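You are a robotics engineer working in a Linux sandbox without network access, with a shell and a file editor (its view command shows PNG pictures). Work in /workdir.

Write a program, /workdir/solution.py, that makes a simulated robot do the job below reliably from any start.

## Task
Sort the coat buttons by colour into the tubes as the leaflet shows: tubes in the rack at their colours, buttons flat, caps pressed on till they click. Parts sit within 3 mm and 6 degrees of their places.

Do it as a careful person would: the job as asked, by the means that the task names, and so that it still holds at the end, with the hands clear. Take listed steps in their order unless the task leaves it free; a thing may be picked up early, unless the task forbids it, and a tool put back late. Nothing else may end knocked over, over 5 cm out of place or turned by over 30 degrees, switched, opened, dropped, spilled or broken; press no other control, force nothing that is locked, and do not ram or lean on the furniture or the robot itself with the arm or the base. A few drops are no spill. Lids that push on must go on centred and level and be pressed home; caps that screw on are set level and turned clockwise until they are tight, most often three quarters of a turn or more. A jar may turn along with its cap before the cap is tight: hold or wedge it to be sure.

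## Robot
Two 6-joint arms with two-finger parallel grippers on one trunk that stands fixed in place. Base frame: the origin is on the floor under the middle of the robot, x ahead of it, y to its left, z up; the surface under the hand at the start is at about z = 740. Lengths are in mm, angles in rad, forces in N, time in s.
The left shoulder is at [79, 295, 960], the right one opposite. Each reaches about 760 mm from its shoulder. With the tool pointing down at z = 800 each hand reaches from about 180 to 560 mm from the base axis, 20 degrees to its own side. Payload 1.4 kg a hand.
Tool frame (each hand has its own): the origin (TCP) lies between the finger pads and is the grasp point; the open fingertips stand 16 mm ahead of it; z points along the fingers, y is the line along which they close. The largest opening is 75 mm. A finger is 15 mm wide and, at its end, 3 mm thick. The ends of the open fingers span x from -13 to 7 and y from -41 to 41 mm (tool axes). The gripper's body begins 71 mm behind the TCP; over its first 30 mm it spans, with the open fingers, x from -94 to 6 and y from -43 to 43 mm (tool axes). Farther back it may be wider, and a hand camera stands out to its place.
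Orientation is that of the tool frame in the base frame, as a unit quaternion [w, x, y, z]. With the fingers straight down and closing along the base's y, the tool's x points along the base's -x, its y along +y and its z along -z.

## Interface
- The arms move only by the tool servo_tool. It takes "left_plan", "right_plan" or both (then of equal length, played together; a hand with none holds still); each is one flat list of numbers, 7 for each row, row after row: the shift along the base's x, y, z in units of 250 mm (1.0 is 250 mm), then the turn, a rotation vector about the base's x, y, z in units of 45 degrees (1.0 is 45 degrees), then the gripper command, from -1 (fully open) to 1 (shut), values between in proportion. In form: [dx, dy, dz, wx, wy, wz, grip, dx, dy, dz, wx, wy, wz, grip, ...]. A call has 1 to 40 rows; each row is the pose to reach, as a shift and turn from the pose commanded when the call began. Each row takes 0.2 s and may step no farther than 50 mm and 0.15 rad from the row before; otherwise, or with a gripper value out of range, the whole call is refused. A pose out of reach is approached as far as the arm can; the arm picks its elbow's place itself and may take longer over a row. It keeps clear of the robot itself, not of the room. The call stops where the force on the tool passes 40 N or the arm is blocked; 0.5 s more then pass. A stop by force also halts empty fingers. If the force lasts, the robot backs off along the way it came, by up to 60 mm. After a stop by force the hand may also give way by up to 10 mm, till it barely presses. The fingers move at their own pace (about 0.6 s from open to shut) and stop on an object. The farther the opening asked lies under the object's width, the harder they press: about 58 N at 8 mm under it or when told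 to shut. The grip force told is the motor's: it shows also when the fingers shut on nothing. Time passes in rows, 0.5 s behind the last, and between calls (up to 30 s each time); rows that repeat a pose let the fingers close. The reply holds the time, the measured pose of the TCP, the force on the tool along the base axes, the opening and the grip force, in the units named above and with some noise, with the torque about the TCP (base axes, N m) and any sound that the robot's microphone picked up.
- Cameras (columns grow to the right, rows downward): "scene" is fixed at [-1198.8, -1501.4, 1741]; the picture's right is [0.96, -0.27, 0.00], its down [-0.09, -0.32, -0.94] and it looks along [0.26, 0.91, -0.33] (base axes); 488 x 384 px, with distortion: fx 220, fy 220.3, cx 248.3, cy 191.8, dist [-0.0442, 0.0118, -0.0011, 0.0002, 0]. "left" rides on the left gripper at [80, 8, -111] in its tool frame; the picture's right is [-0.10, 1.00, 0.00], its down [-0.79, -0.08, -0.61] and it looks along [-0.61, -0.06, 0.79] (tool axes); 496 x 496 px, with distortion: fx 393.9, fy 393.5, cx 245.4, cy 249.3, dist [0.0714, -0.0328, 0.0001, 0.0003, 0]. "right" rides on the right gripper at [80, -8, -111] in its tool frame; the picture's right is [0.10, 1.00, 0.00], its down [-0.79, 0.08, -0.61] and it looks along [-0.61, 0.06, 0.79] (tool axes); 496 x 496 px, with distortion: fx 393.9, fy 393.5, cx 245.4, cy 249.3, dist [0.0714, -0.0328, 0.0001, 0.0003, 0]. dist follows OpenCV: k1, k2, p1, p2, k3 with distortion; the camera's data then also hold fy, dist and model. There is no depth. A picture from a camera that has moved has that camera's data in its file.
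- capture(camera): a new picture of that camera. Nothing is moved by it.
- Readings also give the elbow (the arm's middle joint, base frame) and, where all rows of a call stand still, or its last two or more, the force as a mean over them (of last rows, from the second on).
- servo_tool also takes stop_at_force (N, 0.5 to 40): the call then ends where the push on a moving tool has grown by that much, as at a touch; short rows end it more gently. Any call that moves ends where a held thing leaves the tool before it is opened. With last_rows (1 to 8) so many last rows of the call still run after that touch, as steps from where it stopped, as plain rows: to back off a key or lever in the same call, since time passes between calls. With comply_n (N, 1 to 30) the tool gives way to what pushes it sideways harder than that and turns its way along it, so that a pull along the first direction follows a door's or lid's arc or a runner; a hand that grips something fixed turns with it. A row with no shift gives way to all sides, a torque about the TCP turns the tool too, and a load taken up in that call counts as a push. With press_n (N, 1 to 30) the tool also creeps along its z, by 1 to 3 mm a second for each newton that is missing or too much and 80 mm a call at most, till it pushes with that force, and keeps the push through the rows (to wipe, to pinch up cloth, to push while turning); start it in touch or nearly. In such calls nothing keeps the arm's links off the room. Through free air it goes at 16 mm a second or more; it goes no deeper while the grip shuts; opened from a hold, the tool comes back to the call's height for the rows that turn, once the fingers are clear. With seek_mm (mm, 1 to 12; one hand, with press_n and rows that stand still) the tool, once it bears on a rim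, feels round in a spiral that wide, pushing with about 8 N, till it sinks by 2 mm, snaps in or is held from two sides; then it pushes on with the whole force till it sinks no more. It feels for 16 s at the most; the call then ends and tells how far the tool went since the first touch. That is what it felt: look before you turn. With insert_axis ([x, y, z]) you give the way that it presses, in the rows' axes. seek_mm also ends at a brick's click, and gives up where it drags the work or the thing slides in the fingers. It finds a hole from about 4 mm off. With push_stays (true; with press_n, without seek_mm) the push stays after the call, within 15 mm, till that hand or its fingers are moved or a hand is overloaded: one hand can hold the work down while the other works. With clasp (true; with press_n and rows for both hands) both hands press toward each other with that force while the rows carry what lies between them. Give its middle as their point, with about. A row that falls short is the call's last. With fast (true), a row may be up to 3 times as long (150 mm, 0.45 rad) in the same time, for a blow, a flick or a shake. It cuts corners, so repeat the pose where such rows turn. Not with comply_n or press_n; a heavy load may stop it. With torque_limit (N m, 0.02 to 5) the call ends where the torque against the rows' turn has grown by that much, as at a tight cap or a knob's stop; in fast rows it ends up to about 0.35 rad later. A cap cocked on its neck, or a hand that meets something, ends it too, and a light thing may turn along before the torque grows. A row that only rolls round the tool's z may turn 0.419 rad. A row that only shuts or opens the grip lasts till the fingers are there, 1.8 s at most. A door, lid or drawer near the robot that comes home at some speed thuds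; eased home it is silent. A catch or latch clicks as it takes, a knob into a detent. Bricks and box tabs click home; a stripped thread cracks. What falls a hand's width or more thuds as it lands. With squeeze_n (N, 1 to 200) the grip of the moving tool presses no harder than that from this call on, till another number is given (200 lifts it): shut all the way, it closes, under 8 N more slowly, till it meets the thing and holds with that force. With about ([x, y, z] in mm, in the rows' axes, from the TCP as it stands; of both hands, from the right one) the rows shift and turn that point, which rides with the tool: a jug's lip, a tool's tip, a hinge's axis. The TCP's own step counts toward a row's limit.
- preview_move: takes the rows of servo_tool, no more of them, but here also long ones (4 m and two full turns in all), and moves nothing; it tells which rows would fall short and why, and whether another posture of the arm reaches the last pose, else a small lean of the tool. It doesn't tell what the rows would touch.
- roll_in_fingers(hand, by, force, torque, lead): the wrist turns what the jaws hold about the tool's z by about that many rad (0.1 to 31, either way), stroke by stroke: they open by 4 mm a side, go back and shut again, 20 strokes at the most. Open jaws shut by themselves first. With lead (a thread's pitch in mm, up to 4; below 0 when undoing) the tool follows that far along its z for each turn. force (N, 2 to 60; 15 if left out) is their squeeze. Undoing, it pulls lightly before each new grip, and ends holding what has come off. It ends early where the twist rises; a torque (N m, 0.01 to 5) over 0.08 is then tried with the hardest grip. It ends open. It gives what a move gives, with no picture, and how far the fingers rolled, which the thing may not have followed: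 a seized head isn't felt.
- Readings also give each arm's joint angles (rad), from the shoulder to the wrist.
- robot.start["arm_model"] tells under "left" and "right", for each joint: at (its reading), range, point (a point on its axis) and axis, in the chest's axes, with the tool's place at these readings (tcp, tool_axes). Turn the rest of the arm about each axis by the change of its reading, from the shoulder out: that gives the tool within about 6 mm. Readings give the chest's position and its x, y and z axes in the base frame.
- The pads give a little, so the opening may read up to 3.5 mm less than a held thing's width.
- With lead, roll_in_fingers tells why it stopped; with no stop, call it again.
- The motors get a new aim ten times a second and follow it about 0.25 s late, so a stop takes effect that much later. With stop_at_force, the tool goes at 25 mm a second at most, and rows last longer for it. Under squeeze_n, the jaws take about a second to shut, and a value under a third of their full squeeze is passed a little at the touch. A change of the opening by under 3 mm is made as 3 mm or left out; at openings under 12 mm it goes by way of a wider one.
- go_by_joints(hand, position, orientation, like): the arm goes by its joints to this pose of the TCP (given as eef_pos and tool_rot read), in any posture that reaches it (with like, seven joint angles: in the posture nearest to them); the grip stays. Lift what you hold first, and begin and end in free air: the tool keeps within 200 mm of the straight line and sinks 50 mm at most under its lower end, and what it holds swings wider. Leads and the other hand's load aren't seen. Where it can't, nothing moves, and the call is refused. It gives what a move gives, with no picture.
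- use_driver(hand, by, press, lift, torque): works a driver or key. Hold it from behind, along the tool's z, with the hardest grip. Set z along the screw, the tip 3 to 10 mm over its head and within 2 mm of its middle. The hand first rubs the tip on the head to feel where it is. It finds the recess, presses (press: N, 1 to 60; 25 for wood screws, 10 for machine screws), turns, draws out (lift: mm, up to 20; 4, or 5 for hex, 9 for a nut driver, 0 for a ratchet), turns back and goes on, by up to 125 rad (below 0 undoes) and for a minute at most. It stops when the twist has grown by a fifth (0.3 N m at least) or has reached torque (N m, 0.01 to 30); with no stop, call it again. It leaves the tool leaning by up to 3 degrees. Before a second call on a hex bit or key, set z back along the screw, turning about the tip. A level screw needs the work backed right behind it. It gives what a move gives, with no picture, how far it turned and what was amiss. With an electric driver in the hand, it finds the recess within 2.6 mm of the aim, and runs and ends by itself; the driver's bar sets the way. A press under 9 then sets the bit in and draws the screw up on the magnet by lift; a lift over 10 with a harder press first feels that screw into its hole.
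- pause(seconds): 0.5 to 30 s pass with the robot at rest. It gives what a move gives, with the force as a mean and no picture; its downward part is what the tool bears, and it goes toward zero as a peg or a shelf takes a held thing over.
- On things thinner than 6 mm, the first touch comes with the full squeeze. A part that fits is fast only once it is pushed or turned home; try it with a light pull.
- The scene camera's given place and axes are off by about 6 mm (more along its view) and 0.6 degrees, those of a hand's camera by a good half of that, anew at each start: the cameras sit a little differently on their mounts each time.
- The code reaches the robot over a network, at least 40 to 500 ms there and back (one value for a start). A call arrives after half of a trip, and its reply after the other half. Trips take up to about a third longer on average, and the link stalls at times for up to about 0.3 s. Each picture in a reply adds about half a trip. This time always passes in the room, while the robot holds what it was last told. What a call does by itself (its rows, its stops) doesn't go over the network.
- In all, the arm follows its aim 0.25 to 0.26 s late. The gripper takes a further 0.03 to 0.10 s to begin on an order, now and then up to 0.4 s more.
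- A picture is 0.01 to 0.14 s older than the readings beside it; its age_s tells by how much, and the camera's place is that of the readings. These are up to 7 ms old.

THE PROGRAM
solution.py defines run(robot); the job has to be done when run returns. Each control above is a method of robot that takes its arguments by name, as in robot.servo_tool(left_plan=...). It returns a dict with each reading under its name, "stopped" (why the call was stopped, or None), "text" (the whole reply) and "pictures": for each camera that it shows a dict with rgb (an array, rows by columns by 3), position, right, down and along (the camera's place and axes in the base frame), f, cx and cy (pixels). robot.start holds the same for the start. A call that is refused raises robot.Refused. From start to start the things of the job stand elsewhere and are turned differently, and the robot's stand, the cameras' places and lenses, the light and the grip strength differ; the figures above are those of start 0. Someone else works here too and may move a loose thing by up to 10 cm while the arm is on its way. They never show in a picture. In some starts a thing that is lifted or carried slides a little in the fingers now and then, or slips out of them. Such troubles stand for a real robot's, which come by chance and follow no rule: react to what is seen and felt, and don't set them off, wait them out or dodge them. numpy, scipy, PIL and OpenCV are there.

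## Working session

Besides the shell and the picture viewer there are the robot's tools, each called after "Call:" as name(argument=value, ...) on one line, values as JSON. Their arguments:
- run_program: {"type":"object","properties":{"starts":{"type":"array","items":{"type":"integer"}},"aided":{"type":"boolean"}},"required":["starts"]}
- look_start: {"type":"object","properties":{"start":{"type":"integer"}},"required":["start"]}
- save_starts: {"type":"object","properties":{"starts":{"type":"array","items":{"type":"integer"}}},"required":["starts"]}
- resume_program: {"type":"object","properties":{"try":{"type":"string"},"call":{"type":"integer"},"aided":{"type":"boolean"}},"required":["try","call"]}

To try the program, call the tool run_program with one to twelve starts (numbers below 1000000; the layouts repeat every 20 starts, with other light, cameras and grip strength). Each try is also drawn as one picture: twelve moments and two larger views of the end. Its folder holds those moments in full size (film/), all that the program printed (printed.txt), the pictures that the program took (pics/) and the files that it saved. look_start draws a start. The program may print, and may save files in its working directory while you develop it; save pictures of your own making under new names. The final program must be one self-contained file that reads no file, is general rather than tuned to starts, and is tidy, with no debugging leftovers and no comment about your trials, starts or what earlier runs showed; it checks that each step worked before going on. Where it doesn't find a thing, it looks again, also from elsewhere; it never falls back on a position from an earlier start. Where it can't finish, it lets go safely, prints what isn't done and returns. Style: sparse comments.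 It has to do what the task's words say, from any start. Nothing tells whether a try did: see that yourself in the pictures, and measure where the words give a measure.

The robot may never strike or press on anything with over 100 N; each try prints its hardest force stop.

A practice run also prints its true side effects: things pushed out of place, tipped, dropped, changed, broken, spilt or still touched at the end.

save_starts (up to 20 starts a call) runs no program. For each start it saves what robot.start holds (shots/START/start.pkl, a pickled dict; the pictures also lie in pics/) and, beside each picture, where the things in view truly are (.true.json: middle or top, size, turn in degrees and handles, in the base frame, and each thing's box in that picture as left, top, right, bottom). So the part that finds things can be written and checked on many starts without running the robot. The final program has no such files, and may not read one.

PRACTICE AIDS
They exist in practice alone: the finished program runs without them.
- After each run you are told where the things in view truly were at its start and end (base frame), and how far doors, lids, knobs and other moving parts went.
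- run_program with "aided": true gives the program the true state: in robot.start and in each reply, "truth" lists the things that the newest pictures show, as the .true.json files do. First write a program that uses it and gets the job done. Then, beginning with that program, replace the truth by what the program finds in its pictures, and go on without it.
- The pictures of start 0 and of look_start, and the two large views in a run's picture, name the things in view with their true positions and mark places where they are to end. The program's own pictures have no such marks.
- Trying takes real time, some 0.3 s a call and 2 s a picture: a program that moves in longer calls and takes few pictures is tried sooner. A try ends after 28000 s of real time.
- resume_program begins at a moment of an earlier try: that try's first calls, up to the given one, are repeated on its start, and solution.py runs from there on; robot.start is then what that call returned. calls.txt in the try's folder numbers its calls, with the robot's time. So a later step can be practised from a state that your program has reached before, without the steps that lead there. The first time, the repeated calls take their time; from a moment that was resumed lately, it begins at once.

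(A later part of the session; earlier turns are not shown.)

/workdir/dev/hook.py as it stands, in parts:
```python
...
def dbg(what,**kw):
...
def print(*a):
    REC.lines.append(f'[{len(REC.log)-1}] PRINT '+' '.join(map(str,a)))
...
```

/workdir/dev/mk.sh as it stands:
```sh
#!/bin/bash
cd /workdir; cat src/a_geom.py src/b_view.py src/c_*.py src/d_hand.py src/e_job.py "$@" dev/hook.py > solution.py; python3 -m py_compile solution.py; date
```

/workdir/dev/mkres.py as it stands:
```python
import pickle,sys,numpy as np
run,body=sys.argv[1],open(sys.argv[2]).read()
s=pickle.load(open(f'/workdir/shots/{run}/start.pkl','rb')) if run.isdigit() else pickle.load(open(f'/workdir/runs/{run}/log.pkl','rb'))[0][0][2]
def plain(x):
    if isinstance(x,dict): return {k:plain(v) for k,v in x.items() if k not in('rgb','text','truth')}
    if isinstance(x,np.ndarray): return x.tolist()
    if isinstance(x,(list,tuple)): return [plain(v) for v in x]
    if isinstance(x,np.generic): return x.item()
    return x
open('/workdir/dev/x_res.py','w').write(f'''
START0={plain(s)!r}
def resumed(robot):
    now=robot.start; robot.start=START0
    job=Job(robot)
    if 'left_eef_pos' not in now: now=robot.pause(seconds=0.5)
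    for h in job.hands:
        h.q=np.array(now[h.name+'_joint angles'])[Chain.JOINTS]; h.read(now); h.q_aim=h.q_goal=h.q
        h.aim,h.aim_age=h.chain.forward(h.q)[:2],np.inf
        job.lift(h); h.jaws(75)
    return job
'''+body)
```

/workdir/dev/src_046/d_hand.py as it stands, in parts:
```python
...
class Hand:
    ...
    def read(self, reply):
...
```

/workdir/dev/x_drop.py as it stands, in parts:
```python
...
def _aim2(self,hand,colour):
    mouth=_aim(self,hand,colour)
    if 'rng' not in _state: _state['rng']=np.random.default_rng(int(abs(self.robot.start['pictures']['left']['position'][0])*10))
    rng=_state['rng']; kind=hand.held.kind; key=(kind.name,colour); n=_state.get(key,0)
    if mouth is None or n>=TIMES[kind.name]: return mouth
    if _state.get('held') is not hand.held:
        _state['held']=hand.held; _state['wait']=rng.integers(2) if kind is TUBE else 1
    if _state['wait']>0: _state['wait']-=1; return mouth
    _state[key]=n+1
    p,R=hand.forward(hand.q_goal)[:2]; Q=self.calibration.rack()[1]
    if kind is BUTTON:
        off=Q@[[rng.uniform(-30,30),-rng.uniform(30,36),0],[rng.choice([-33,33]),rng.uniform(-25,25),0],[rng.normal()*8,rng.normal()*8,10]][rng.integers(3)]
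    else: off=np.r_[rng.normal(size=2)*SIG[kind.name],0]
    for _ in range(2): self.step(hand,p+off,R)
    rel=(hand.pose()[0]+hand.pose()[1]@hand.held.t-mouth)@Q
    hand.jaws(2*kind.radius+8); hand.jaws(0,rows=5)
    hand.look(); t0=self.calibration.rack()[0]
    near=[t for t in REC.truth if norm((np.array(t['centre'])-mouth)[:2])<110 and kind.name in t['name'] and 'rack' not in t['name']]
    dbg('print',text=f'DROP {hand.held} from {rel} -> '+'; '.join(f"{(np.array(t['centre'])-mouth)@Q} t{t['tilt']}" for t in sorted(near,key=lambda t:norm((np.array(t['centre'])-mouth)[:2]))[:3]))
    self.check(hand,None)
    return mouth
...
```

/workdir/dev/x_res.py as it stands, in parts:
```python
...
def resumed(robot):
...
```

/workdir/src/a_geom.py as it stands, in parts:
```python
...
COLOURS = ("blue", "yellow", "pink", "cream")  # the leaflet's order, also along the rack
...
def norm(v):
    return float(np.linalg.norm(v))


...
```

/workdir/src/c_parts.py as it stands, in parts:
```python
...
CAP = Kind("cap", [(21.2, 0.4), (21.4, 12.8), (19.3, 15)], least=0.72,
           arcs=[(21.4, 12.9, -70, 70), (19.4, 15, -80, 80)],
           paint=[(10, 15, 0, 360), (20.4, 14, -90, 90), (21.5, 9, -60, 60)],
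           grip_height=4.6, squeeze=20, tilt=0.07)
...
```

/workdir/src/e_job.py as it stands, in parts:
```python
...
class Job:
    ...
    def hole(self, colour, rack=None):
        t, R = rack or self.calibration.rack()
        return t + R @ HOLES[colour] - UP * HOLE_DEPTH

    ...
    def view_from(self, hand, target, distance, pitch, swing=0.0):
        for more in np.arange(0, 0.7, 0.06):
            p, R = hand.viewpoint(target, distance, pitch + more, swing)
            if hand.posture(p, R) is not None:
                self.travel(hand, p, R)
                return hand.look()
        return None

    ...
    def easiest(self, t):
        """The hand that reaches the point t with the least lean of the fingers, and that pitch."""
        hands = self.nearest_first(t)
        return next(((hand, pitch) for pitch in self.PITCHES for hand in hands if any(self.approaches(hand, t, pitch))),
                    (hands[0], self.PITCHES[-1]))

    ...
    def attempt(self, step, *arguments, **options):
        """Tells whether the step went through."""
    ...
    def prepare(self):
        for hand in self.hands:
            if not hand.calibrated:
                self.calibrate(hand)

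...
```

View /workdir/dev/m0.png

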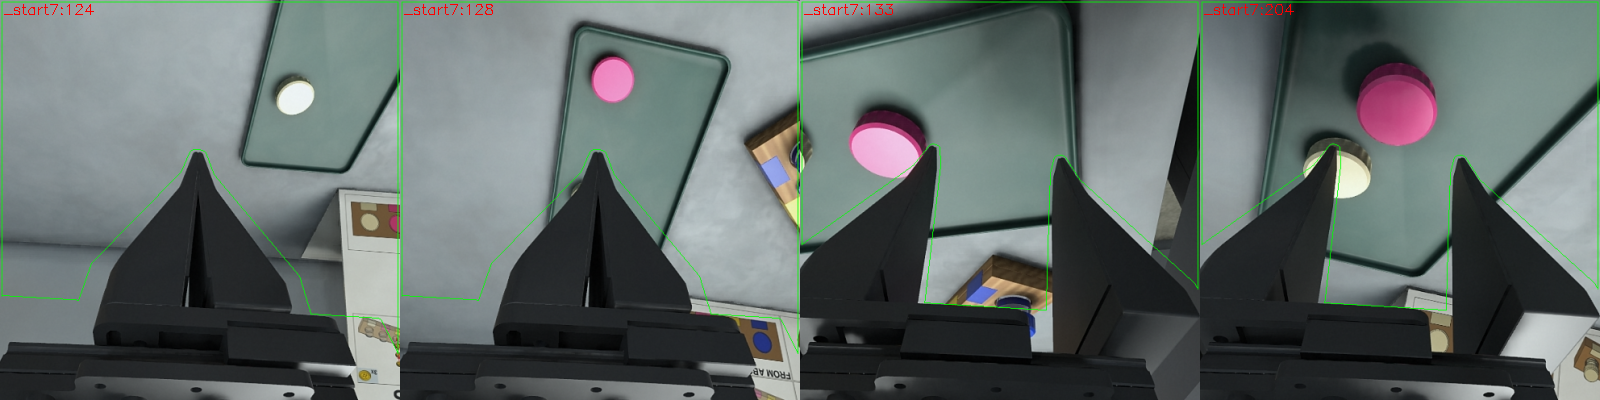

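```bash
cd /workdir && python3 - <<'E'
s=open('dev/x_drop.py').read()
s=s.replace("    else: off=np.r_[rng.normal(size=2)*SIG[kind.name],0]\n","    elif kind is CAP:\n        a=rng.uniform(0,6.28); off=np.array([np.cos(a),np.sin(a),0])*SIG['cap']; off[2]=-5\n    else: off=np.r_[rng.normal(size=2)*SIG[kind.name],0]\n")
open('dev/x_drop.py','w').write(s)
E
cat > dev/b_cap.py <<'E'
TIMES=dict(tube=0,button=0,cap=1); SIG=dict(tube=2.0,cap=3.0)
def run(robot):
    job=resumed(robot); job.in_rack={c:0 for c in COLOURS}; job.prepare()
    for c in COLOURS:
        step=(job.put_cap,c)
        for k in range(3):
            if job.attempt(job.take_step,*step):
                print('CLICK',c,job.attempt(job.take_step,job.press_cap,c)); break
            job.failures[step]+=1
            job.view_from(job.easiest(job.hole(c))[0],job.hole(c),260,0.3); dbg('truth',near=job.hole(c))
            if any('tube cap' in t['name'] and t['tilt']>60 and norm((t['centre']-job.hole(c))[:2])<120 for t in REC.truth): print('FLIPPED'); break
E
python3 dev/mkres.py 051_start7 dev/b_cap.py && dev/mk.sh dev/x_drop.py dev/x_res.py
```

```text
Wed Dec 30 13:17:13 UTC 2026
```

Call:
resume_program(try="051_start7", call=324, aided=true)

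```text
start 7: the program ran to its end; ended at 1062 s after 469 calls; force stops 0; side effects: none; picture: runs/054_start7/film.png
truly, at the start (base frame, mm): tube rack middle [359.0, 63.0, 752.0], turned 49.0 degrees; blue-banded tube middle [396.0, -165.0, 763.0], turned -91.0 degrees; coat button middle [348.0, 392.0, 747.0], turned -40.0 degrees; coat button middle [431.0, 332.0, 747.0], turned -91.0 degrees; coat button middle [283.0, 286.0, 747.0], turned -91.0 degrees; yellow-banded tube middle [252.0, -162.0, 763.0], turned -91.0 degrees; coat button middle [467.0, 387.0, 747.0], turned -48.0 degrees; coat button middle [316.0, 338.0, 747.0], turned -53.0 degrees; coat button middle [401.0, 276.0, 747.0], turned -12.0 degrees; pink-banded tube middle [468.0, -166.0, 763.0], turned -91.0 degrees; coat button middle [294.0, 397.0, 747.0], turned -38.0 degrees; coat button middle [373.0, 337.0, 747.0], turned -48.0 degrees; coat button middle [454.0, 274.0, 747.0], turned -50.0 degrees; cream-banded tube middle [324.0, -163.0, 763.0], turned -91.0 degrees; coat button middle [410.0, 390.0, 747.0], turned -72.0 degrees; coat button middle [342.0, 279.0, 747.0], turned -94.0 degrees
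truly, at the end (base frame, mm): tube rack middle [359.0, 63.0, 752.0], turned 49.0 degrees; pink-banded tube middle [375.0, 93.0, 771.0], turned -56.0 degrees; cream-banded tube middle [419.0, 142.0, 771.0], turned -25.0 degrees; tube cap middle [288.0, -8.0, 788.0], turned -55.0 degrees; tube cap middle [332.0, 43.0, 788.0], turned -45.0 degrees; tube cap middle [375.0, 93.0, 788.0], turned -123.0 degrees; tube cap middle [419.0, 142.0, 788.0], turned -46.0 degrees; leaflet middle [642.0, 90.0, 873.0], turned -90.0 degrees; coat button tray middle [374.0, 335.0, 746.0], turned -95.0 degrees; tube tray middle [360.0, -200.0, 746.0], turned -91.0 degrees
```

```bash
cd /workdir; f=$(ls -d runs/054_*); grep -E "DROP|PRINT|no plan|STOP|  cap |cocked|pick|grip|wide|NOT IN|TRUTH" $f/dbg.txt | cut -c1-150 | sed 's/; \[.*//' | tr -s ' ' | head -90
```

```text
[71] pick blue cap right pitch 0 swing 0.0
[82] grip miss [-0.7 0.1 -1.4] width 41.6
[95] DROP blue cap from [-3.4 -0.7 3.1] -> [ 8.4 -11.6 3.2] t23
[103] wide [-1.4 -0.3 -1.3] tilt [-1.4 10.4 -0.1] share 0.40 n 31 46
[103] NOT IN
[113] wide [-1.8 -0.0 -2.4] tilt [0.2 7.1 0.0] share 0.34 n 27 40
[113] NOT IN
[121] wide [-1.0 -0.0 -2.1] tilt [-0.3 12.8 -0.0] share 0.33 n 32 38
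[121] NOT IN
[135] wide [-1.1 0.1 -2.6] tilt [0.0 5.8 0.0] share 0.35 n 27 41
[135] NOT IN
[147] wide [-2.2 -0.2 -0.8] tilt [-0.7 13.7 -0.1] share 0.33 n 25 38
[147] NOT IN
[158] wide [ 1.3 0.0 -3.7] tilt [ 0.0 -9.4 -0.0] share 0.36 n 29 43
[158] NOT IN
[168] wide [-0.4 -0.0 -3.4] tilt [ 0.0 5.1 -0.0] share 0.36 n 28 42
[168] NOT IN
[170] PRINT Trouble: the blue cap does not go into its place
[174] TRUTH tube 288 -7 771 t0; cap 272 -27 865 t13
[196] cap [ 0.1 -0.0 -0.2] tilt [-0.4 1.3] share 0.23
[196] cocked share 0.28 lean 13 [-1.1 1.2 3.0]
[199] cap [0.9 0.9 0.9] tilt [-0.6 -0.1] share 0.28
[199] cocked share 0.28 lean 17 [0.7 1.2 3.6]
[201] pick blue cap right pitch 0 swing 0.0
[211] grip miss [-1.6 0.7 0.8] width 42.0
[235] cap [-1.4 -1.0 0.5] tilt [0.1 0.5] share 0.93
[255] PRINT CLICK blue True
[257] pick yellow cap right pitch 0 swing 0.0
[268] grip miss [ 0.2 -0.2 -1.9] width 41.9
[280] STOP stopped in row 1 (right hand): the held thing left the tool; the commanded pose is now the measured one
[281] DROP yellow cap from [-1.1 -2.3 1.3] -> [ 4.2 -20.6 0.7] t14
[283] PRINT Trouble: the yellow cap slipped out of the fingers
[288] TRUTH tube 332 42 771 t0; cap 333 42 789 t0
[292] cap [-0.2 0.2 -0.1] tilt [-0.4 1.1] share 0.85
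[296] cap [-0.4 0.4 0.6] tilt [-0.2 0.9] share 0.78
[314] PRINT CLICK yellow True
[317] pick pink cap right pitch 11 swing 0.9
[329] grip miss [ 1.0 0.3 -0.7] width 41.8
[342] DROP pink cap from [-1.7 2.4 1.1] -> [ 3.5 -14.4 2.1] t14
[344] PRINT Trouble: the pink cap slipped out of the fingers
[348] TRUTH tube 376 92 771 t0; cap 374 92 792 t14
[351] cap [-0.1 -0.6 0.8] tilt [-0.9 -1.4] share 0.36
[351] cocked share 0.88 lean 14 [ 0.7 -0.3 3.0]
[354] cap [-0.0 -0.3 0.1] tilt [-0.6 -1.3] share 0.35
[354] cocked share 0.97 lean 15 [ 0.2 -0.4 3.5]
[356] pick pink cap left pitch 0 swing 0.0
[358] cocked share 0.82 lean 13
[362] cocked share 0.81 lean 12
[366] grip miss [-1.8 -0.2 -1.2] width 42.2
[372] wide [ 1.4 0.2 -1.7] tilt [ 0.4 -19.2 -0.0] share 0.62 n 46 73
[377] wide [ 1.5 0.1 -1.6] tilt [ -0.0 -11.1 -0.0] share 0.68 n 71 75
[380] wide [-0.7 0.4 0.4] tilt [-0.6 2.2 -0.3] share 0.60 n 68 71
[389] wide [-0.1 0.3 2.7] tilt [ 0.2 -4.2 0.0] share 0.72 n 73 84
[395] cap [-1.1 1.1 1.0] tilt [0.6 1.0] share 0.88
[413] PRINT CLICK pink True
[416] pick cream cap right pitch 23 swing 0.0
[426] grip miss [-1.1 0.9 -0.3] width 41.6
[439] DROP cream cap from [2.5 2.2 7.7] -> [ 7.0 -13.7 2.3] t19
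[441] PRINT Trouble: the cream cap slipped out of the fingers
[445] TRUTH tube 420 142 771 t0; cap 420 141 789 t0
[448] cap [0.7 0.3 1.0] tilt [0.1 0.0] share 0.81
[452] cap [0.5 0.1 1.2] tilt [ 1.2 -0.1] share 0.75
[469] PRINT CLICK cream True
```

```bash
cd /workdir && cp -r src dev/src_055 && python3 dev/final.py && wc -l solution.py && cat dev/final.py
```

```text
once: ['__str__']
attrs never read: set()
lines 1820 long []
1820 solution.py
import re,ast,sys,collections
src='\n'.join(open(f'/workdir/src/{f}.py').read().strip('\n')+'\n\n' for f in ('a_geom','b_view','c_parts','d_hand','e_job'))
src='\n'.join(l for l in src.split('\n') if not l.rstrip().endswith('#dbg')).rstrip('\n')+'\n'
src=re.sub(r'\n{4,}','\n\n\n',src)
assert 'dbg' not in src and 'REC.' not in src
tree=ast.parse(src)
words=collections.Counter(re.findall(r'\w+',src))
names=set()
for n in ast.walk(tree):
    if isinstance(n,(ast.FunctionDef,ast.ClassDef)): names.add(n.name)
    if isinstance(n,ast.Name) and isinstance(n.ctx,ast.Store): names.add(n.id)
loads={n.attr for n in ast.walk(tree) if isinstance(n,ast.Attribute) and isinstance(n.ctx,ast.Load)}
print('once:',[n for n in names if words[n]==1])
print('attrs never read:',{n.attr for n in ast.walk(tree) if isinstance(n,ast.Attribute) and isinstance(n.ctx,ast.Store)}-loads)
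for f in ast.walk(tree):
    if isinstance(f,ast.FunctionDef):
        st={n.id for n in ast.walk(f) if isinstance(n,ast.Name) and isinstance(n.ctx,ast.Store)}|{a.arg for a in f.args.args}
        ld={n.id for n in ast.walk(f) if isinstance(n,ast.Name) and isinstance(n.ctx,ast.Load)}
        if st-ld-{'_','self'}: print('unused in',f.name,st-ld-{'_','self'})
print('lines',src.count('\n'),'long',[i+1 for i,l in enumerate(src.split('\n')) if len(l)>120])
open(sys.argv[1] if len(sys.argv)>1 else '/workdir/solution.py','w').write(src)
```

```bash
cd /workdir && sed -n 1,620p solution.py
```

```text
"""Sort coat buttons into tubes by colour: tubes into the rack, buttons in, caps pressed on.

The joint readings are some degrees off, so each arm is calibrated against the rack as its camera
sees it, and every grasp and release is aimed from a close picture.
"""
from collections import Counter
from itertools import islice

import cv2
import numpy as np
from scipy.spatial.transform import Rotation

UP = np.array([0.0, 0.0, 1.0])
COLOURS = ("blue", "yellow", "pink", "cream")  # the leaflet's order, also along the rack
BUTTON_COUNT = dict(blue=3, yellow=3, pink=3, cream=2)

TABLE_Z, TRAY_Z, RACK_Z = 740.0, 744.0, 764.0
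HOLE_DEPTH, TUBE_FLOOR, CAP_SEAT = 12.0, 4.0, 29.3
CARRY_Z = 835.0  # aimed at this height, a load clears capped tubes though the arm sags
STAND_X, STAND_Z = 172.0, 852.0  # front edge of the beam that carries the arms
RACK_HALF = (140.0, 40.0)
HOLES = {c: np.array([u, 6.0, 0.0]) for c, u in zip(COLOURS, (-99.0, -33.0, 33.0, 99.0))}
LABEL_HALF, LABEL_BACK = 19.0, -22.0

MAX_OPENING = 75.0
TIP = np.array([6.0, 0.0, 16.0])  # the fingertips' corner on the camera's side, tool frame
CORNERS = np.array([TIP, TIP - [9, 0, 0]])
DOWN = np.diag([-1.0, 1.0, -1.0])


class Trouble(Exception):
    """A step that did not work out."""


def rot(v):
    return cv2.Rodrigues(np.asarray(v, float))[0]


def rotvec(R):
    return Rotation.from_matrix(R).as_rotvec()


def norm(v):
    return float(np.linalg.norm(v))


def wrap(a):
    return (a + np.pi) % (2 * np.pi) - np.pi


def attitude(heading, pitch):
    """Tool axes with the jaws level and the fingers pitched from straight down toward the heading."""
    return rot(UP * heading) @ rot([0, -pitch, 0]) @ DOWN


def heading_of(R):
    return np.arctan2(-R[0, 1], R[1, 1])


def yaw_of(R):
    return np.arctan2(R[1, 0], R[0, 0])


def pitch_of(R):
    return np.arctan2(-R[2, 0], -R[2, 2])


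class Chain:
    """Nominal kinematics of one arm."""

    JOINTS = [0, 1, 3, 4, 5, 6]

    def __init__(self, model, chest):
        self.rest = np.array(model["at"])[self.JOINTS]
        self.limits = np.array(model["range"])[self.JOINTS]
        self.points = np.array(model["point"])[self.JOINTS] + chest
        axes = np.array(model["axis"])[self.JOINTS]
        self.axes = axes / np.linalg.norm(axes, axis=1)[:, None]
        self.tcp = np.array(model["tcp"]) + chest
        self.tool = Rotation.from_matrix(np.array(model["tool_axes"]).T).as_matrix()
        self.shoulder = self.points[0]

    def forward(self, q):
        """Tool position and axes, and the Jacobian."""
        R, t = np.eye(3), np.zeros(3)
        points, axes = np.empty((6, 3)), np.empty((6, 3))
        for i in range(6):
            points[i], axes[i] = R @ self.points[i] + t, R @ self.axes[i]
            R = R @ rot(self.axes[i] * (q[i] - self.rest[i]))
            t = points[i] - R @ self.points[i]
        p = R @ self.tcp + t
        return p, R @ self.tool, np.vstack([np.cross(axes, p - points).T, axes.T])

    def inverse(self, p, R, q, forward=None):
        """Joint angles near q that give this pose, or None."""
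        weight = np.array([1, 1, 1, 200, 200, 200.0])
        for _ in range(40):
            p1, R1, J = (forward or self.forward)(q)
            error = np.r_[p - p1, rotvec(R @ R1.T)] * weight
            if norm(error) < 0.02:
                return q
            J = J * weight[:, None]
            step = np.linalg.solve(J.T @ J + 10 * np.eye(6), J.T @ error)
            moved = np.clip(q + step * min(1, 0.5 / np.abs(step).max()), *self.limits.T)
            if norm(moved - q) < 1e-6:
                break
            q = moved
        return None


def finger_hulls(width):
    """Convex pieces of the fingers and the gripper's body, in the tool frame."""
    levels = [[(6, 16, 2.2), (-3, 16, 2.2)], [(6.3, -2, 5.5), (-17, -2, 5.5)],
              [(7, -52, 28), (-62, -52, 28)], [(7, -74, 28), (-94, -74, 28)]]
    hulls = [np.array([(x, side * (width / 2 + k * thick), z) for x, z, thick in a + b for k in (0, 1)])
             for side in (1, -1) for a, b in zip(levels, levels[1:])]
    return hulls + [np.array([(x, y, z) for x in (7, -94) for y in (-46, 46) for z in (-64, -95)])]


def sample(image, uv):
    """The image's values at these pixel positions."""
    flat = np.asarray(uv, np.float32).reshape(-1, 2)
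    grid = np.pad(flat, ((0, -len(flat) % 256), (0, 0))).reshape(-1, 256, 2)
    out = cv2.remap(image, grid, None, cv2.INTER_LINEAR, borderValue=0)
    return out.reshape(-1, *image.shape[2:])[:len(flat)].reshape(*uv.shape[:-1], *image.shape[2:])


class View:
    """A picture with the camera's place and a mask of what the gripper leaves free."""

    def __init__(self, picture, white):
        self.K = np.array([[picture["f"], 0, picture["cx"]],
                           [0, picture.get("fy", picture["f"]), picture["cy"]], [0, 0, 1]])
        self.dist = np.array(picture.get("dist", np.zeros(5)), float)
        self.rgb = np.asarray(picture["rgb"], np.float32)
        self.balance(white)
        self.free = np.zeros(self.rgb.shape[:2], np.uint8)
        self.free[2:-2, 2:-2] = 1
        self.p, self.R = np.zeros(3), np.eye(3)

    def balance(self, white):
        """Take out the colour cast. For judging colours, overexposed white is kept white."""
        self.image = cv2.GaussianBlur(self.rgb, (0, 0), 0.7) / np.float32(white)
        self.glare = float(252 / max(white))
        self.paint = np.minimum(self.image, self.glare)

    def depth(self, points):
        return (points - self.p) @ self.R[:, 2]

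    def project(self, points):
        local = (np.asarray(points, float) - self.p) @ self.R
        z = np.maximum(local[..., 2], 1)
        x, y = local[..., 0] / z, local[..., 1] / z
        r2 = np.minimum(x * x + y * y, 1.5)
        k1, k2, p1, p2, k3 = self.dist
        gain = 1 + r2 * (k1 + r2 * (k2 + r2 * k3))
        u = x * gain + 2 * p1 * x * y + p2 * (r2 + 2 * x * x)
        v = y * gain + 2 * p2 * x * y + p1 * (r2 + 2 * y * y)
        uv = np.stack([u * self.K[0, 0] + self.K[0, 2], v * self.K[1, 1] + self.K[1, 2]], -1)
        return np.clip(uv, -5000, 5000)

    def rays(self, uv):
        flat = cv2.undistortPoints(np.asarray(uv, float).reshape(-1, 1, 2), self.K, self.dist).reshape(-1, 2)
        return np.c_[flat, np.ones(len(flat))] @ self.R.T

    def without(self, hulls, margin):
        """The free mask less the outlines of these convex point sets."""
        covered = np.zeros_like(self.free)
        for hull in hulls:
            hull = hull[self.depth(hull) > 10]
            if len(hull) > 2:
                cv2.fillConvexPoly(covered, cv2.convexHull(np.round(self.project(hull)).astype(np.int32)), 1)
        disc = cv2.getStructuringElement(cv2.MORPH_ELLIPSE, (2 * margin + 1,) * 2)
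        return self.free * (cv2.dilate(covered, disc) == 0)

    def top_down(self, origin, size, pitch, z):
        """The picture as laid on the level plane at z, and where it is valid."""
        x, y = np.meshgrid(*[origin[i] + np.arange(size[i]) * pitch for i in (0, 1)])
        points = np.stack([x, y, np.full_like(x, z)], -1)
        uv = self.project(points)
        return sample(self.paint, uv), (sample(self.free, uv) > 0) & (self.depth(points) > 20)


class Fit:
    """Pose of an edge model in a picture, refined from a guess with the covariance `prior`.

    `model(eye)` gives edge points and tangents in the thing's frame, as seen from `eye` in that frame.
    """

    def __init__(self, view, model, t0, R0, prior, start=3.0, free=None, faint=0.8):
        free = view.free if free is None else free
        stiffness = np.linalg.inv(prior)
        x = np.zeros(6)
        scales = [s for s in (14, 10, 7, 5, 3.5, 2.5, 1.7, 1.2) if s <= start] + [1.0, 0.8, 0.8]
        for scale in scales:
            t, R = t0 + x[:3], rot(x[3:]) @ R0
            points, tangents = model((view.p - t) @ R)
            arms = points @ R.T
            uv = view.project(arms + t)
            along = view.project(arms + t + 0.2 * tangents @ R.T) - uv
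            normal = np.c_[along[:, 1], -along[:, 0]] / (np.linalg.norm(along, axis=1)[:, None] + 1e-9)
            shift = np.stack([((view.project(arms + t + 0.1 * e) - uv) * normal).sum(1) * 10 for e in np.eye(3)], 1)
            J = np.c_[shift, np.cross(arms, shift)]
            offset, strength, seen = self.find_edges(view, free, uv, normal, scale)
            seen &= view.depth(arms + t) > 30
            trust = np.clip(strength / faint, 0, 1) ** 2 * seen
            step = np.zeros(6)
            for _ in range(5):
                w = trust / (1 + ((offset - J @ step) / (0.6 * scale)) ** 2) ** 2 / (1.5 * scale) ** 2
                info = J.T @ (J * w[:, None])
                step = np.linalg.solve(info + stiffness, J.T @ (w * offset) - stiffness @ x)
            x = x + step
        self.t, self.R, self.x, self.info = t0 + x[:3], rot(x[3:]) @ R0, x, info
        self.count = int((seen & (trust > 0.2) & (np.abs(offset - J @ step) < 1.0)).sum())
        self.share = self.count / max(1, seen.sum())
        self.seen = seen.mean()

    @staticmethod
    def find_edges(view, free, uv, normal, scale):
        step = 0.5 if scale < 3 else 1.0
        k = int(np.ceil((2.5 * scale + 2) / step))
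        s = np.arange(-k, k + 1) * step
        line = uv[:, None] + normal[:, None] * s[None, :, None]
        ok = sample(free, line) > 0
        values = sample(view.image, line)
        level = cv2.blur(values, (int(8 / step) + 1, 1))
        slope = np.linalg.norm(np.gradient(values, step, axis=1) / np.sqrt(4 * level + 20), axis=2)
        rows = np.arange(len(uv))
        i = np.clip((slope * ok * np.exp(-0.5 * (s / (1.5 * scale + 0.5)) ** 2)).argmax(1), 1, len(s) - 2)
        for _ in range(3):
            here = slope[rows, i]
            i = np.clip(i + (slope[rows, i + 1] > here) - (slope[rows, i - 1] > here), 1, len(s) - 2)
        a, b, c = slope[rows, i - 1], slope[rows, i], slope[rows, i + 1]
        offset = s[i] + step * np.clip(0.5 * (a - c) / np.minimum(a - 2 * b + c, -1e-6), -1, 1)
        near = int(2 / step)
        return offset, b * ok[rows, i], ok[:, k - near:k + near + 1].all(1)


def spread(*sigmas):
    return np.diag(np.array(sigmas, float) ** 2)


def segment(a, b, step):
    a, b = np.array(a, float), np.array(b, float)
    n = max(2, int(norm(b - a) / step))
    return a + (np.arange(n)[:, None] + 0.5) / n * (b - a), np.tile((b - a) / norm(b - a), (n, 1))


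def circle(radius, z, angles):
    c, s = np.cos(angles), np.sin(angles)
    return np.c_[radius * c, radius * s, z + 0 * c], np.c_[-s, c, 0 * c]


def ring(t, radius, z):
    return t + circle(radius, z, np.arange(24) * np.pi / 12)[0]


def joined(pieces):
    return np.vstack([p[0] for p in pieces]), np.vstack([p[1] for p in pieces])


def rack_edges():
    a, b = RACK_HALF
    corners = [(-a, b, 0), (a, b, 0), (a, -b, 0), (-a, -b, 0), (-a, b, 0)]
    pieces = [segment(p, q, 3) for p, q in zip(corners, corners[1:])]
    for u, _, _ in HOLES.values():
        left, right = u - LABEL_HALF, u + LABEL_HALF
        corners = [(left, -b, 0), (left, LABEL_BACK, 0), (right, LABEL_BACK, 0), (right, -b, 0)]
        pieces += [segment(p, q, 2) for p, q in zip(corners, corners[1:])]
    return joined(pieces)


RACK_EDGES = rack_edges()


def rack_model(eye):
    pieces = [RACK_EDGES]
    for hole in HOLES.values():
        away = np.arctan2(*(hole - eye)[1::-1])
        for radius, z, half in ((20, 0, 180), (18.4, -1.6, 80)):
            points, tangents = circle(radius, z, away + np.radians(np.arange(-half, half, 8.0)))
            pieces.append((points + hole, tangents))
    return joined(pieces)


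def search_rack(view):
    """Rough place and turn of the rack: its wood and labels matched in a top-down map."""
    pitch, reach = 3.0, 168.0
    origin = np.array([130.0, -380.0]) - reach
    image, valid = view.top_down(origin, (295, 366), pitch, RACK_Z)
    r, g, b = np.moveaxis(image, -1, 0)
    total = r + g + b + 30
    rg, gb = (r - g) / total, (g - b) / total
    glaring = image.max(2) > view.glare - 3
    wood = ((rg > 0.035) | glaring) & (gb > 0.03) & (r > 60)
    blue, yellow = rg + gb < -0.12 + 0.08 * glaring, (gb > 0.08) & (rg <= 0.035)
    pink = (rg > 0.06 - 0.04 * glaring) & (gb < 0)
    maps = [np.float32(m & valid) for m in (wood, blue, yellow, pink, ~(wood | blue | yellow | pink))]
    x, y = np.meshgrid(*[np.arange(-reach, reach + 1, pitch)] * 2)
    best = (-np.inf, None, None)
    for yaw in np.radians(np.arange(0, 360, 5)):
        u, v = x * np.cos(yaw) + y * np.sin(yaw), y * np.cos(yaw) - x * np.sin(yaw)
        inside = 1.0 * ((abs(u) < RACK_HALF[0]) & (abs(v) < RACK_HALF[1]))
        around = ((abs(u) < RACK_HALF[0] + 15) & (abs(v) < RACK_HALF[1] + 15)) - inside
        labels = [inside * (abs(u - h[0]) < LABEL_HALF) * (v < LABEL_BACK) for h in HOLES.values()]
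        kernels = [inside - around - 1.5 * sum(labels), 3 * labels[0], 3 * labels[1], 3 * labels[2],
                   2 * labels[3] - inside]
        score = sum(cv2.matchTemplate(m, np.float32(k), cv2.TM_CCORR) for m, k in zip(maps, kernels))
        _, top, _, at = cv2.minMaxLoc(score)
        if top > best[0]:
            best = (top, np.r_[origin + reach + np.array(at) * pitch, RACK_Z], yaw)
    return best[0] * pitch ** 2 / (4 * RACK_HALF[0] * RACK_HALF[1]), best[1], best[2]


def fit_rack_widely(view, t, yaw, free=None):
    """The best rack fit from several guesses of the camera's tilt and distance."""
    guesses = [(np.zeros(3), 1.0)] + [(0.07 * np.array([np.cos(a), np.sin(a), 0]), k)
                                      for a in np.arange(4) * np.pi / 2 for k in (0.95, 1.05)]
    best = None
    for tilt, k in guesses:
        fit = Fit(view, rack_model, view.p + (t - view.p) * k, rot(tilt) @ rot(UP * yaw),
                  spread(25, 25, 25, 0.08, 0.08, 0.08), start=10, free=free)
        if best is None or fit.count > best.count:
            best = fit
        if best.share > 0.93:
            break
    return best


def table_white(view):
    """The camera's colour cast, from the grey that fills most of the picture."""
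    pixels = view.rgb[view.free > 0]
    pixels = pixels[(pixels.min(1) > 70) & (pixels.max(1) < 245)]
    tint = pixels / pixels.mean(1, keepdims=True)
    tint = tint[np.abs(tint - 1).max(1) < 0.25]
    if len(tint) < 2000:
        return np.ones(3)
    white = np.median(tint, 0)
    for _ in range(5):
        white = np.median(tint[np.argsort(np.abs(tint - white).sum(1))[:len(tint) // 3]], 0)
    return white


def fingertip_pixel(view, guess, outward):
    """Where a fingertip's dark outline ends against the table, to a part of a pixel; or None."""
    grey = view.rgb.mean(2)
    across = np.array([-outward[1], outward[0]])
    a, b = np.meshgrid(np.arange(-32, 32, 0.25), np.arange(-32, 40, 0.25))
    patch = sample(grey, guess + a[..., None] * across - b[..., None] * outward)
    dark, bright = np.percentile(patch, 4), np.median(patch[:40])
    if bright < dark + 35:
        return None
    _, labels = cv2.connectedComponents(np.uint8(patch < (dark + bright) / 2))
    base = labels[-1][labels[-1] > 0]
    if not len(base):
        return None
    finger = labels == np.bincount(base).argmax()
    widths = finger.sum(1) / 4
    top = int(np.argmax(widths >= 3.5))
    if top < 8 or top + 24 >= len(widths) or not 5 < widths[top + 16] < 16:
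        return None
    middle = a[top + 6:top + 12][finger[top + 6:top + 12]].mean()
    return guess + middle * across - b[top, 0] * outward


class Kind:
    """A round part. Arcs are (radius, height, from, to), in degrees from the side that faces the eye."""

    def __init__(self, name, profile, least, arcs, paint, grip_height, squeeze, tilt, solid=True):
        self.name, self.profile, self.solid = name, np.array(profile, float), solid
        self.radius, self.height = self.profile.max(0)
        self.least, self.arcs, self.paint = least, arcs, paint
        self.grip_height, self.squeeze = grip_height, squeeze
        self.tilt = tilt  # how far off level it may be put in its place

    @staticmethod
    def sweep(arcs, eye):
        facing = np.arctan2(eye[1], eye[0])
        return [circle(r, z, facing + np.radians(np.arange(a, b, 5.0) + 2.5)) for r, z, a, b in arcs]

    def edges(self, eye):
        pieces = self.sweep(self.arcs, eye)
        if self.solid:
            angles = np.radians(np.arange(0, 360, 4.0))
            r, z = self.profile.T
            toward = eye[0] * np.cos(angles) + eye[1] * np.sin(angles)
            k = ((r - toward[:, None]) / np.maximum(eye[2] - z, 1)).argmax(1)
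            pieces.append(circle(r[k], z[k], angles))
        return joined(pieces)

    def hull(self, t, R):
        return np.vstack([ring(0, r, z) for r, z in self.profile]) @ R.T + t


BUTTON = Kind("button", [(12.3, 0.2), (13.62, 1.52), (14, 3.2), (13.13, 5.28), (11.5, 6)], least=0.75,
              arcs=[], paint=[(8, 5, 0, 360), (12, 5.5, 0, 360), (14, 3.5, -60, 60)],
              grip_height=1.9, squeeze=30, tilt=0.17)
TUBE = Kind("tube", [(18, 0), (18, 38)], least=0.6,
            arcs=[(18, 37.6, 70, 290), (15.05, 37.5, 0, 360), (18.05, 13.55, -80, 80), (18.15, 20.4, -80, 80),
                  (18, 20.4, 100, 260), (18, 0.65, -80, 80)],
            paint=[(18.1, 17, -50, 50)], grip_height=24, squeeze=15, tilt=0.07, solid=False)
CAP = Kind("cap", [(21.2, 0.4), (21.4, 12.8), (19.3, 15)], least=0.72,
           arcs=[(21.4, 12.9, -70, 70), (19.4, 15, -80, 80)],
           paint=[(10, 15, 0, 360), (20.4, 14, -90, 90), (21.5, 9, -60, 60)],
           grip_height=4.6, squeeze=20, tilt=0.07)


FALLEN = Kind("fallen tube", [(18, 0), (18, 36)], least=None, arcs=[], paint=[], grip_height=11, squeeze=20, tilt=None)


def seated_tube_edges(eye):
    return joined(Kind.sweep(TUBE.arcs[:-1], eye))


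def tube_side_edges(eye):
    pieces = Kind.sweep([(18, z, -80, 80) for z in (0.65, 13.55, 20.4, 37.6)] + [(15.05, 37.5, -60, 60)], eye)
    flanks = circle(18, 0, np.arctan2(eye[1], eye[0]) + np.array([-1.5, 1.5]))[0]
    return joined(pieces + [segment(foot, foot + UP * TUBE.height, 1.5) for foot in flanks])


def leaning_tube_edges(eye):
    return seated_tube_edges(eye) if eye[2] > 0.7 * norm(eye[:2]) else tube_side_edges(eye)


def fallen_tube_edges(eye):
    """A tube on its side, with the foot under its middle and the mouth along x."""
    axes, bottom = rot([0, np.pi / 2, 0]), np.array([-TUBE.height / 2, 0, TUBE.radius])
    points, tangents = tube_side_edges((eye - bottom) @ axes)
    return points @ axes.T + bottom, tangents @ axes.T


def outline_scores(view, kind, places):
    """How well the picture's edges run along those of such a part, stood at each of these places: 0 to 1."""
    blur = max(0.6, 0.5 * view.K[0, 0] / norm(view.p - places.mean(0)))
    image = cv2.GaussianBlur(np.sqrt(view.image + 5), (0, 0), blur)
    gx, gy = (cv2.Sobel(image, cv2.CV_32F, *d, scale=blur / 8) for d in ((1, 0), (0, 1)))
    c, s = (gx * gx - gy * gy).sum(2), 2 * (gx * gy).sum(2)
    free = np.float32(view.free)
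    field = np.dstack([c * free / (np.hypot(c, s) + 0.01), s * free / (np.hypot(c, s) + 0.01), free])
    facing = (view.p - places) @ [1, 1j, 0]
    eye = np.array([np.median(np.abs(facing)), 0, view.p[2] - places[0, 2]])
    facing /= np.abs(facing) + 1e-9
    points, tangents = (a[::3] for a in kind.edges(eye))
    total = seen = 0
    for point, tangent in zip(points, tangents):
        spot, along = facing * complex(*point[:2]), facing * complex(*tangent[:2])
        spot = places + np.c_[spot.real, spot.imag, np.full(len(places), point[2])]
        uv = view.project(spot)
        along = (view.project(spot + 0.3 * np.c_[along.real, along.imag, 0 * along.real]) - uv) @ [1, 1j]
        wave = -(along / (np.abs(along) + 1e-9)) ** 2
        found = sample(field, uv)
        total, seen = total + found[:, 0] * wave.real + found[:, 1] * wave.imag, seen + found[:, 2]
    return total / np.maximum(seen, 0.8 * len(points))


class Part:
    """A part with the middle of its foot at t and its axes R."""

    def __init__(self, kind, colour, t, R=np.eye(3), sightings=1):
        self.kind, self.colour, self.t, self.R = kind, colour, t, R
        self.base = t[2]  # the height of what it is taken to stand on
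        self.sure = False  # from afar, yellow and cream look alike
        self.sightings = sightings
        self.blocked = []  # headings in which the fingers did not get down to it

    def may_be(self, colour):
        return colour == self.colour or (not self.sure and {colour, self.colour} == {"yellow", "cream"})

    def __str__(self):
        return f"{self.colour} {self.kind.name}"


def colour_masks(image):
    hue, saturation, _ = np.moveaxis(cv2.cvtColor(np.float32(image), cv2.COLOR_RGB2HSV), -1, 0)
    warm = (15 < hue) & (hue < 85) & (saturation > 0.07)
    return dict(blue=(205 < hue) & (hue < 260) & (saturation > 0.3), pink=(hue > 305) & (saturation > 0.25),
                yellow=warm & (saturation > 0.39), cream=warm & (saturation <= 0.39))


def paint_at(view, points):
    uv = view.project(points)
    return sample(view.paint, uv)[sample(view.free, uv) > 0] + 3


def is_overexposed(view, kind, t):
    paint = paint_at(view, ring(t, 0.7 * kind.radius, kind.height))
    return len(paint) > 0 and np.median(paint) > 0.9 * view.glare


def is_pictured(view, kind, t):
    """Whether there is wood around this place, as there is around the caps in the leaflet's pictures."""
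    paint = paint_at(view, np.vstack([ring(t, kind.radius + gap, kind.height / 2) for gap in (4, 8)]))
    if not len(paint):
        return False
    hue, saturation, _ = cv2.cvtColor(paint[None], cv2.COLOR_RGB2HSV)[0].T
    return np.mean((10 < hue) & (hue < 50) & (saturation > 0.22)) > 0.15


def colour_at(view, points):
    """The colour that shows best at these points, where gloss has not whitened it; or None."""
    paint = paint_at(view, points)
    if len(paint) < 8:
        return None
    saturation = 1 - paint.min(1) / paint.max(1)
    best = np.median(paint[saturation >= np.percentile(saturation, 70)], 0)
    return next((colour for colour, mask in colour_masks([[best]]).items() if mask.any()), None)


def colour_of(view, kind, t, R=np.eye(3)):
    return colour_at(view, joined(kind.sweep(kind.paint, (view.p - t) @ R))[0] @ R.T + t)


def labels_agree(view, t, R):
    """Whether the labels in view have their colours, as they would not on a rack taken one hole off."""
    patch = np.array([(u, v, 0) for u in range(-12, 13, 4) for v in (-35, -31, -27)])
    found = [(colour_at(view, (patch + [hole[0], 0, 0]) @ R.T + t), colour) for colour, hole in HOLES.items()]
    return sum(2 * (seen == colour) - 1 for seen, colour in found if seen in ("blue", "pink")) >= 0


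def find_parts(view, kind, middle, reach, bases, play=2.0):
    """Parts of one kind that stand upright about this place at about one of these heights, the clearest first."""
    close = reach < 60
    pitch, least = (1.0, kind.least - 0.12) if close else (1.5, kind.least)
    x, y = np.meshgrid(*[middle[i] + np.arange(-reach, reach, pitch) for i in (0, 1)])
    fits = []
    for base in bases:
        places, scores = np.stack([x, y, np.full_like(x, base)], -1), np.zeros(x.shape, np.float32)
        shown = (sample(view.free, view.project(places)) > 0) | close
        if shown.any():
            scores[shown] = outline_scores(view, kind, places[shown])
        peaks = (scores == cv2.dilate(scores, np.ones((int(24 / pitch) + 1,) * 2))) & (scores > least)
        fits += [Fit(view, kind.edges, guess, np.eye(3), spread(3, 3, play, 0.005, 0.005, 0.001), start=2.5)
                 for guess in places[peaks]]
    parts = []
    for fit in sorted(fits, key=lambda fit: -fit.share):
        colour = colour_of(view, kind, fit.t) or (kind.solid and is_overexposed(view, kind, fit.t) and "cream")
        if (colour and fit.seen > 0.6 and fit.share > (0.33 if kind.solid else 0.58)
                and (close or not is_pictured(view, kind, fit.t))
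                and all(norm((fit.t - part.t)[:2]) > kind.radius for part in parts)):
            parts.append(Part(kind, colour, fit.t))
    return parts


def fit_leaning_tube(view, hole):
    """The best fit of a tube that has its foot in this hole and leans on the hole's edge."""
    def fit(lean, way):
        R = rot(lean * np.cross(UP, way))
        foot = hole + UP * min(6, 17 * lean) + way * min(5.5, 10 * lean) + (UP - R[:, 2]) * TUBE.height / 2
        return Fit(view, leaning_tube_edges, foot, R, spread(2, 2, 2, 0.1, 0.1, 0.1), start=7)

    leans, ways = (0.22, 0.42, 0.6, 0.8, 0.98, 1.12), circle(1, 0, np.arange(16) * np.pi / 8)[0]
    return max((fit(lean, way) for lean in leans for way in ways), key=lambda fit: fit.share)


def fit_cocked_cap(view, t):
    prior, axes = spread(3, 3, 3, 0.1, 0.1, 0.001), circle(1, 0, np.arange(8) * np.pi / 4)[0]
    return max((Fit(view, CAP.edges, t, rot(0.25 * axis), prior, start=10, faint=0.55) for axis in axes),
               key=lambda fit: fit.share)


def fit_fallen_tube(view, t, headings):
    """The best fit of a tube that lies about t with its mouth about one of these ways."""
    def fit(t, R, play, start):
        return Fit(view, fallen_tube_edges, t, R, spread(play, play, 3, 0.005, 0.005, 0.25), start)

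    rough = max((fit(t, rot(UP * heading), 6, 10) for heading in headings), key=lambda fit: fit.count)
    return max((fit(rough.t + shift * rough.R[:, 0], rot(UP * turn) @ rough.R, 2, 2.5)
                for turn, shift in ((0, 0), (np.pi, 0), (np.pi, -4), (0, -4))), key=lambda fit: fit.count)


def find_fallen_tubes(view, colour, middle, reach):
    """Tubes on their sides about this place, looked for where a patch as small as a band has the colour."""
    origin = middle[:2] - reach
    image, valid = view.top_down(origin, (2 * reach,) * 2, 1.0, TRAY_Z + 32)
    masks = colour_masks(image + 3)
    mask = masks[colour] | masks["cream"] & (colour == "yellow")
    _, _, stats, centres = cv2.connectedComponentsWithStats(np.uint8(mask & valid))
    parts = []
    for stat, centre in zip(stats, centres):
        if 70 < stat[cv2.CC_STAT_AREA] < 700:
            fit = fit_fallen_tube(view, np.r_[origin + centre, TRAY_Z], np.arange(12) * np.pi / 6)
            if fit.share > 0.63 and fit.seen > 0.7:
                parts.append(Part(FALLEN, colour, fit.t, fit.R))
    return parts


def find_holes(view, t, R=np.eye(3), reach=(1.25, 1.25)):
    """How clearly three of the four holes show of a button that lies about t, and where it lies by them."""
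    pitch, radius = 0.25, 3.9
    steps = np.round(np.array(reach) / pitch).astype(int)
    x, y = np.meshgrid(*[np.arange(-n - 28, n + 29) * pitch for n in steps])
    patch = np.log(sample(view.image.max(2), view.project(t + np.stack([x, y, 0 * x + 4.3], -1) @ R.T)) + 20)
    around = np.round(8 * circle(1, 0, np.arange(8) * np.pi / 4)[0][:, :2]).astype(int)
    dark = np.sort([np.roll(patch, shift, (0, 1)) for shift in around], 0)[1] - patch
    shifts = np.stack(np.meshgrid(*[np.arange(-n, n + 1) for n in steps]), -1).reshape(-1, 1, 1, 2)
    angles = np.radians(np.arange(0, 90, 5))[:, None] + np.arange(4) * np.pi / 2
    holes = steps + 28 + shifts + radius / pitch * np.stack([np.cos(angles), np.sin(angles)], -1)
    depths = np.sort(sample(dark, holes), -1)
    best = depths[..., :3].mean(-1).max(1).argmax()
    return depths[..., 1].max(), t + R @ np.r_[shifts[best, 0, 0] * pitch, 0]


def locate_button(view, t, R, reach):
    """The middle of the foot of a button that lies near t, in the plane of t; or None."""
    score, t = find_holes(view, t, R, reach)
    if score < 0.1:
        return None
    axes = np.kron(np.eye(2), R)
    return Fit(view, BUTTON.edges, t, R, axes @ spread(0.3, 0.3, 0.05, 0.01, 0.01, 0.01) @ axes.T, 1.7, faint=0.55).t


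def plain_table(view, middle):
    """Points of the table about this place, with how far around each it is bare."""
    origin, pitch = middle[:2] - 200, 2.0
    image, valid = view.top_down(origin, (200, 200), pitch, TABLE_Z)
    grey = valid & (image.min(2) > 0.78 * image.max(2)) & (image.max(2) > 50)
    shade = cv2.GaussianBlur(np.log(image.mean(2) + 20), (0, 0), 1)
    smooth = np.hypot(*np.gradient(shade)) < 0.025
    room = cv2.distanceTransform(np.pad(np.uint8(grey & smooth), 1), cv2.DIST_L2, 5)[1:-1, 1:-1] * pitch
    return [(np.r_[origin + pitch * np.array([i, j]), TABLE_Z], room[j, i])
```

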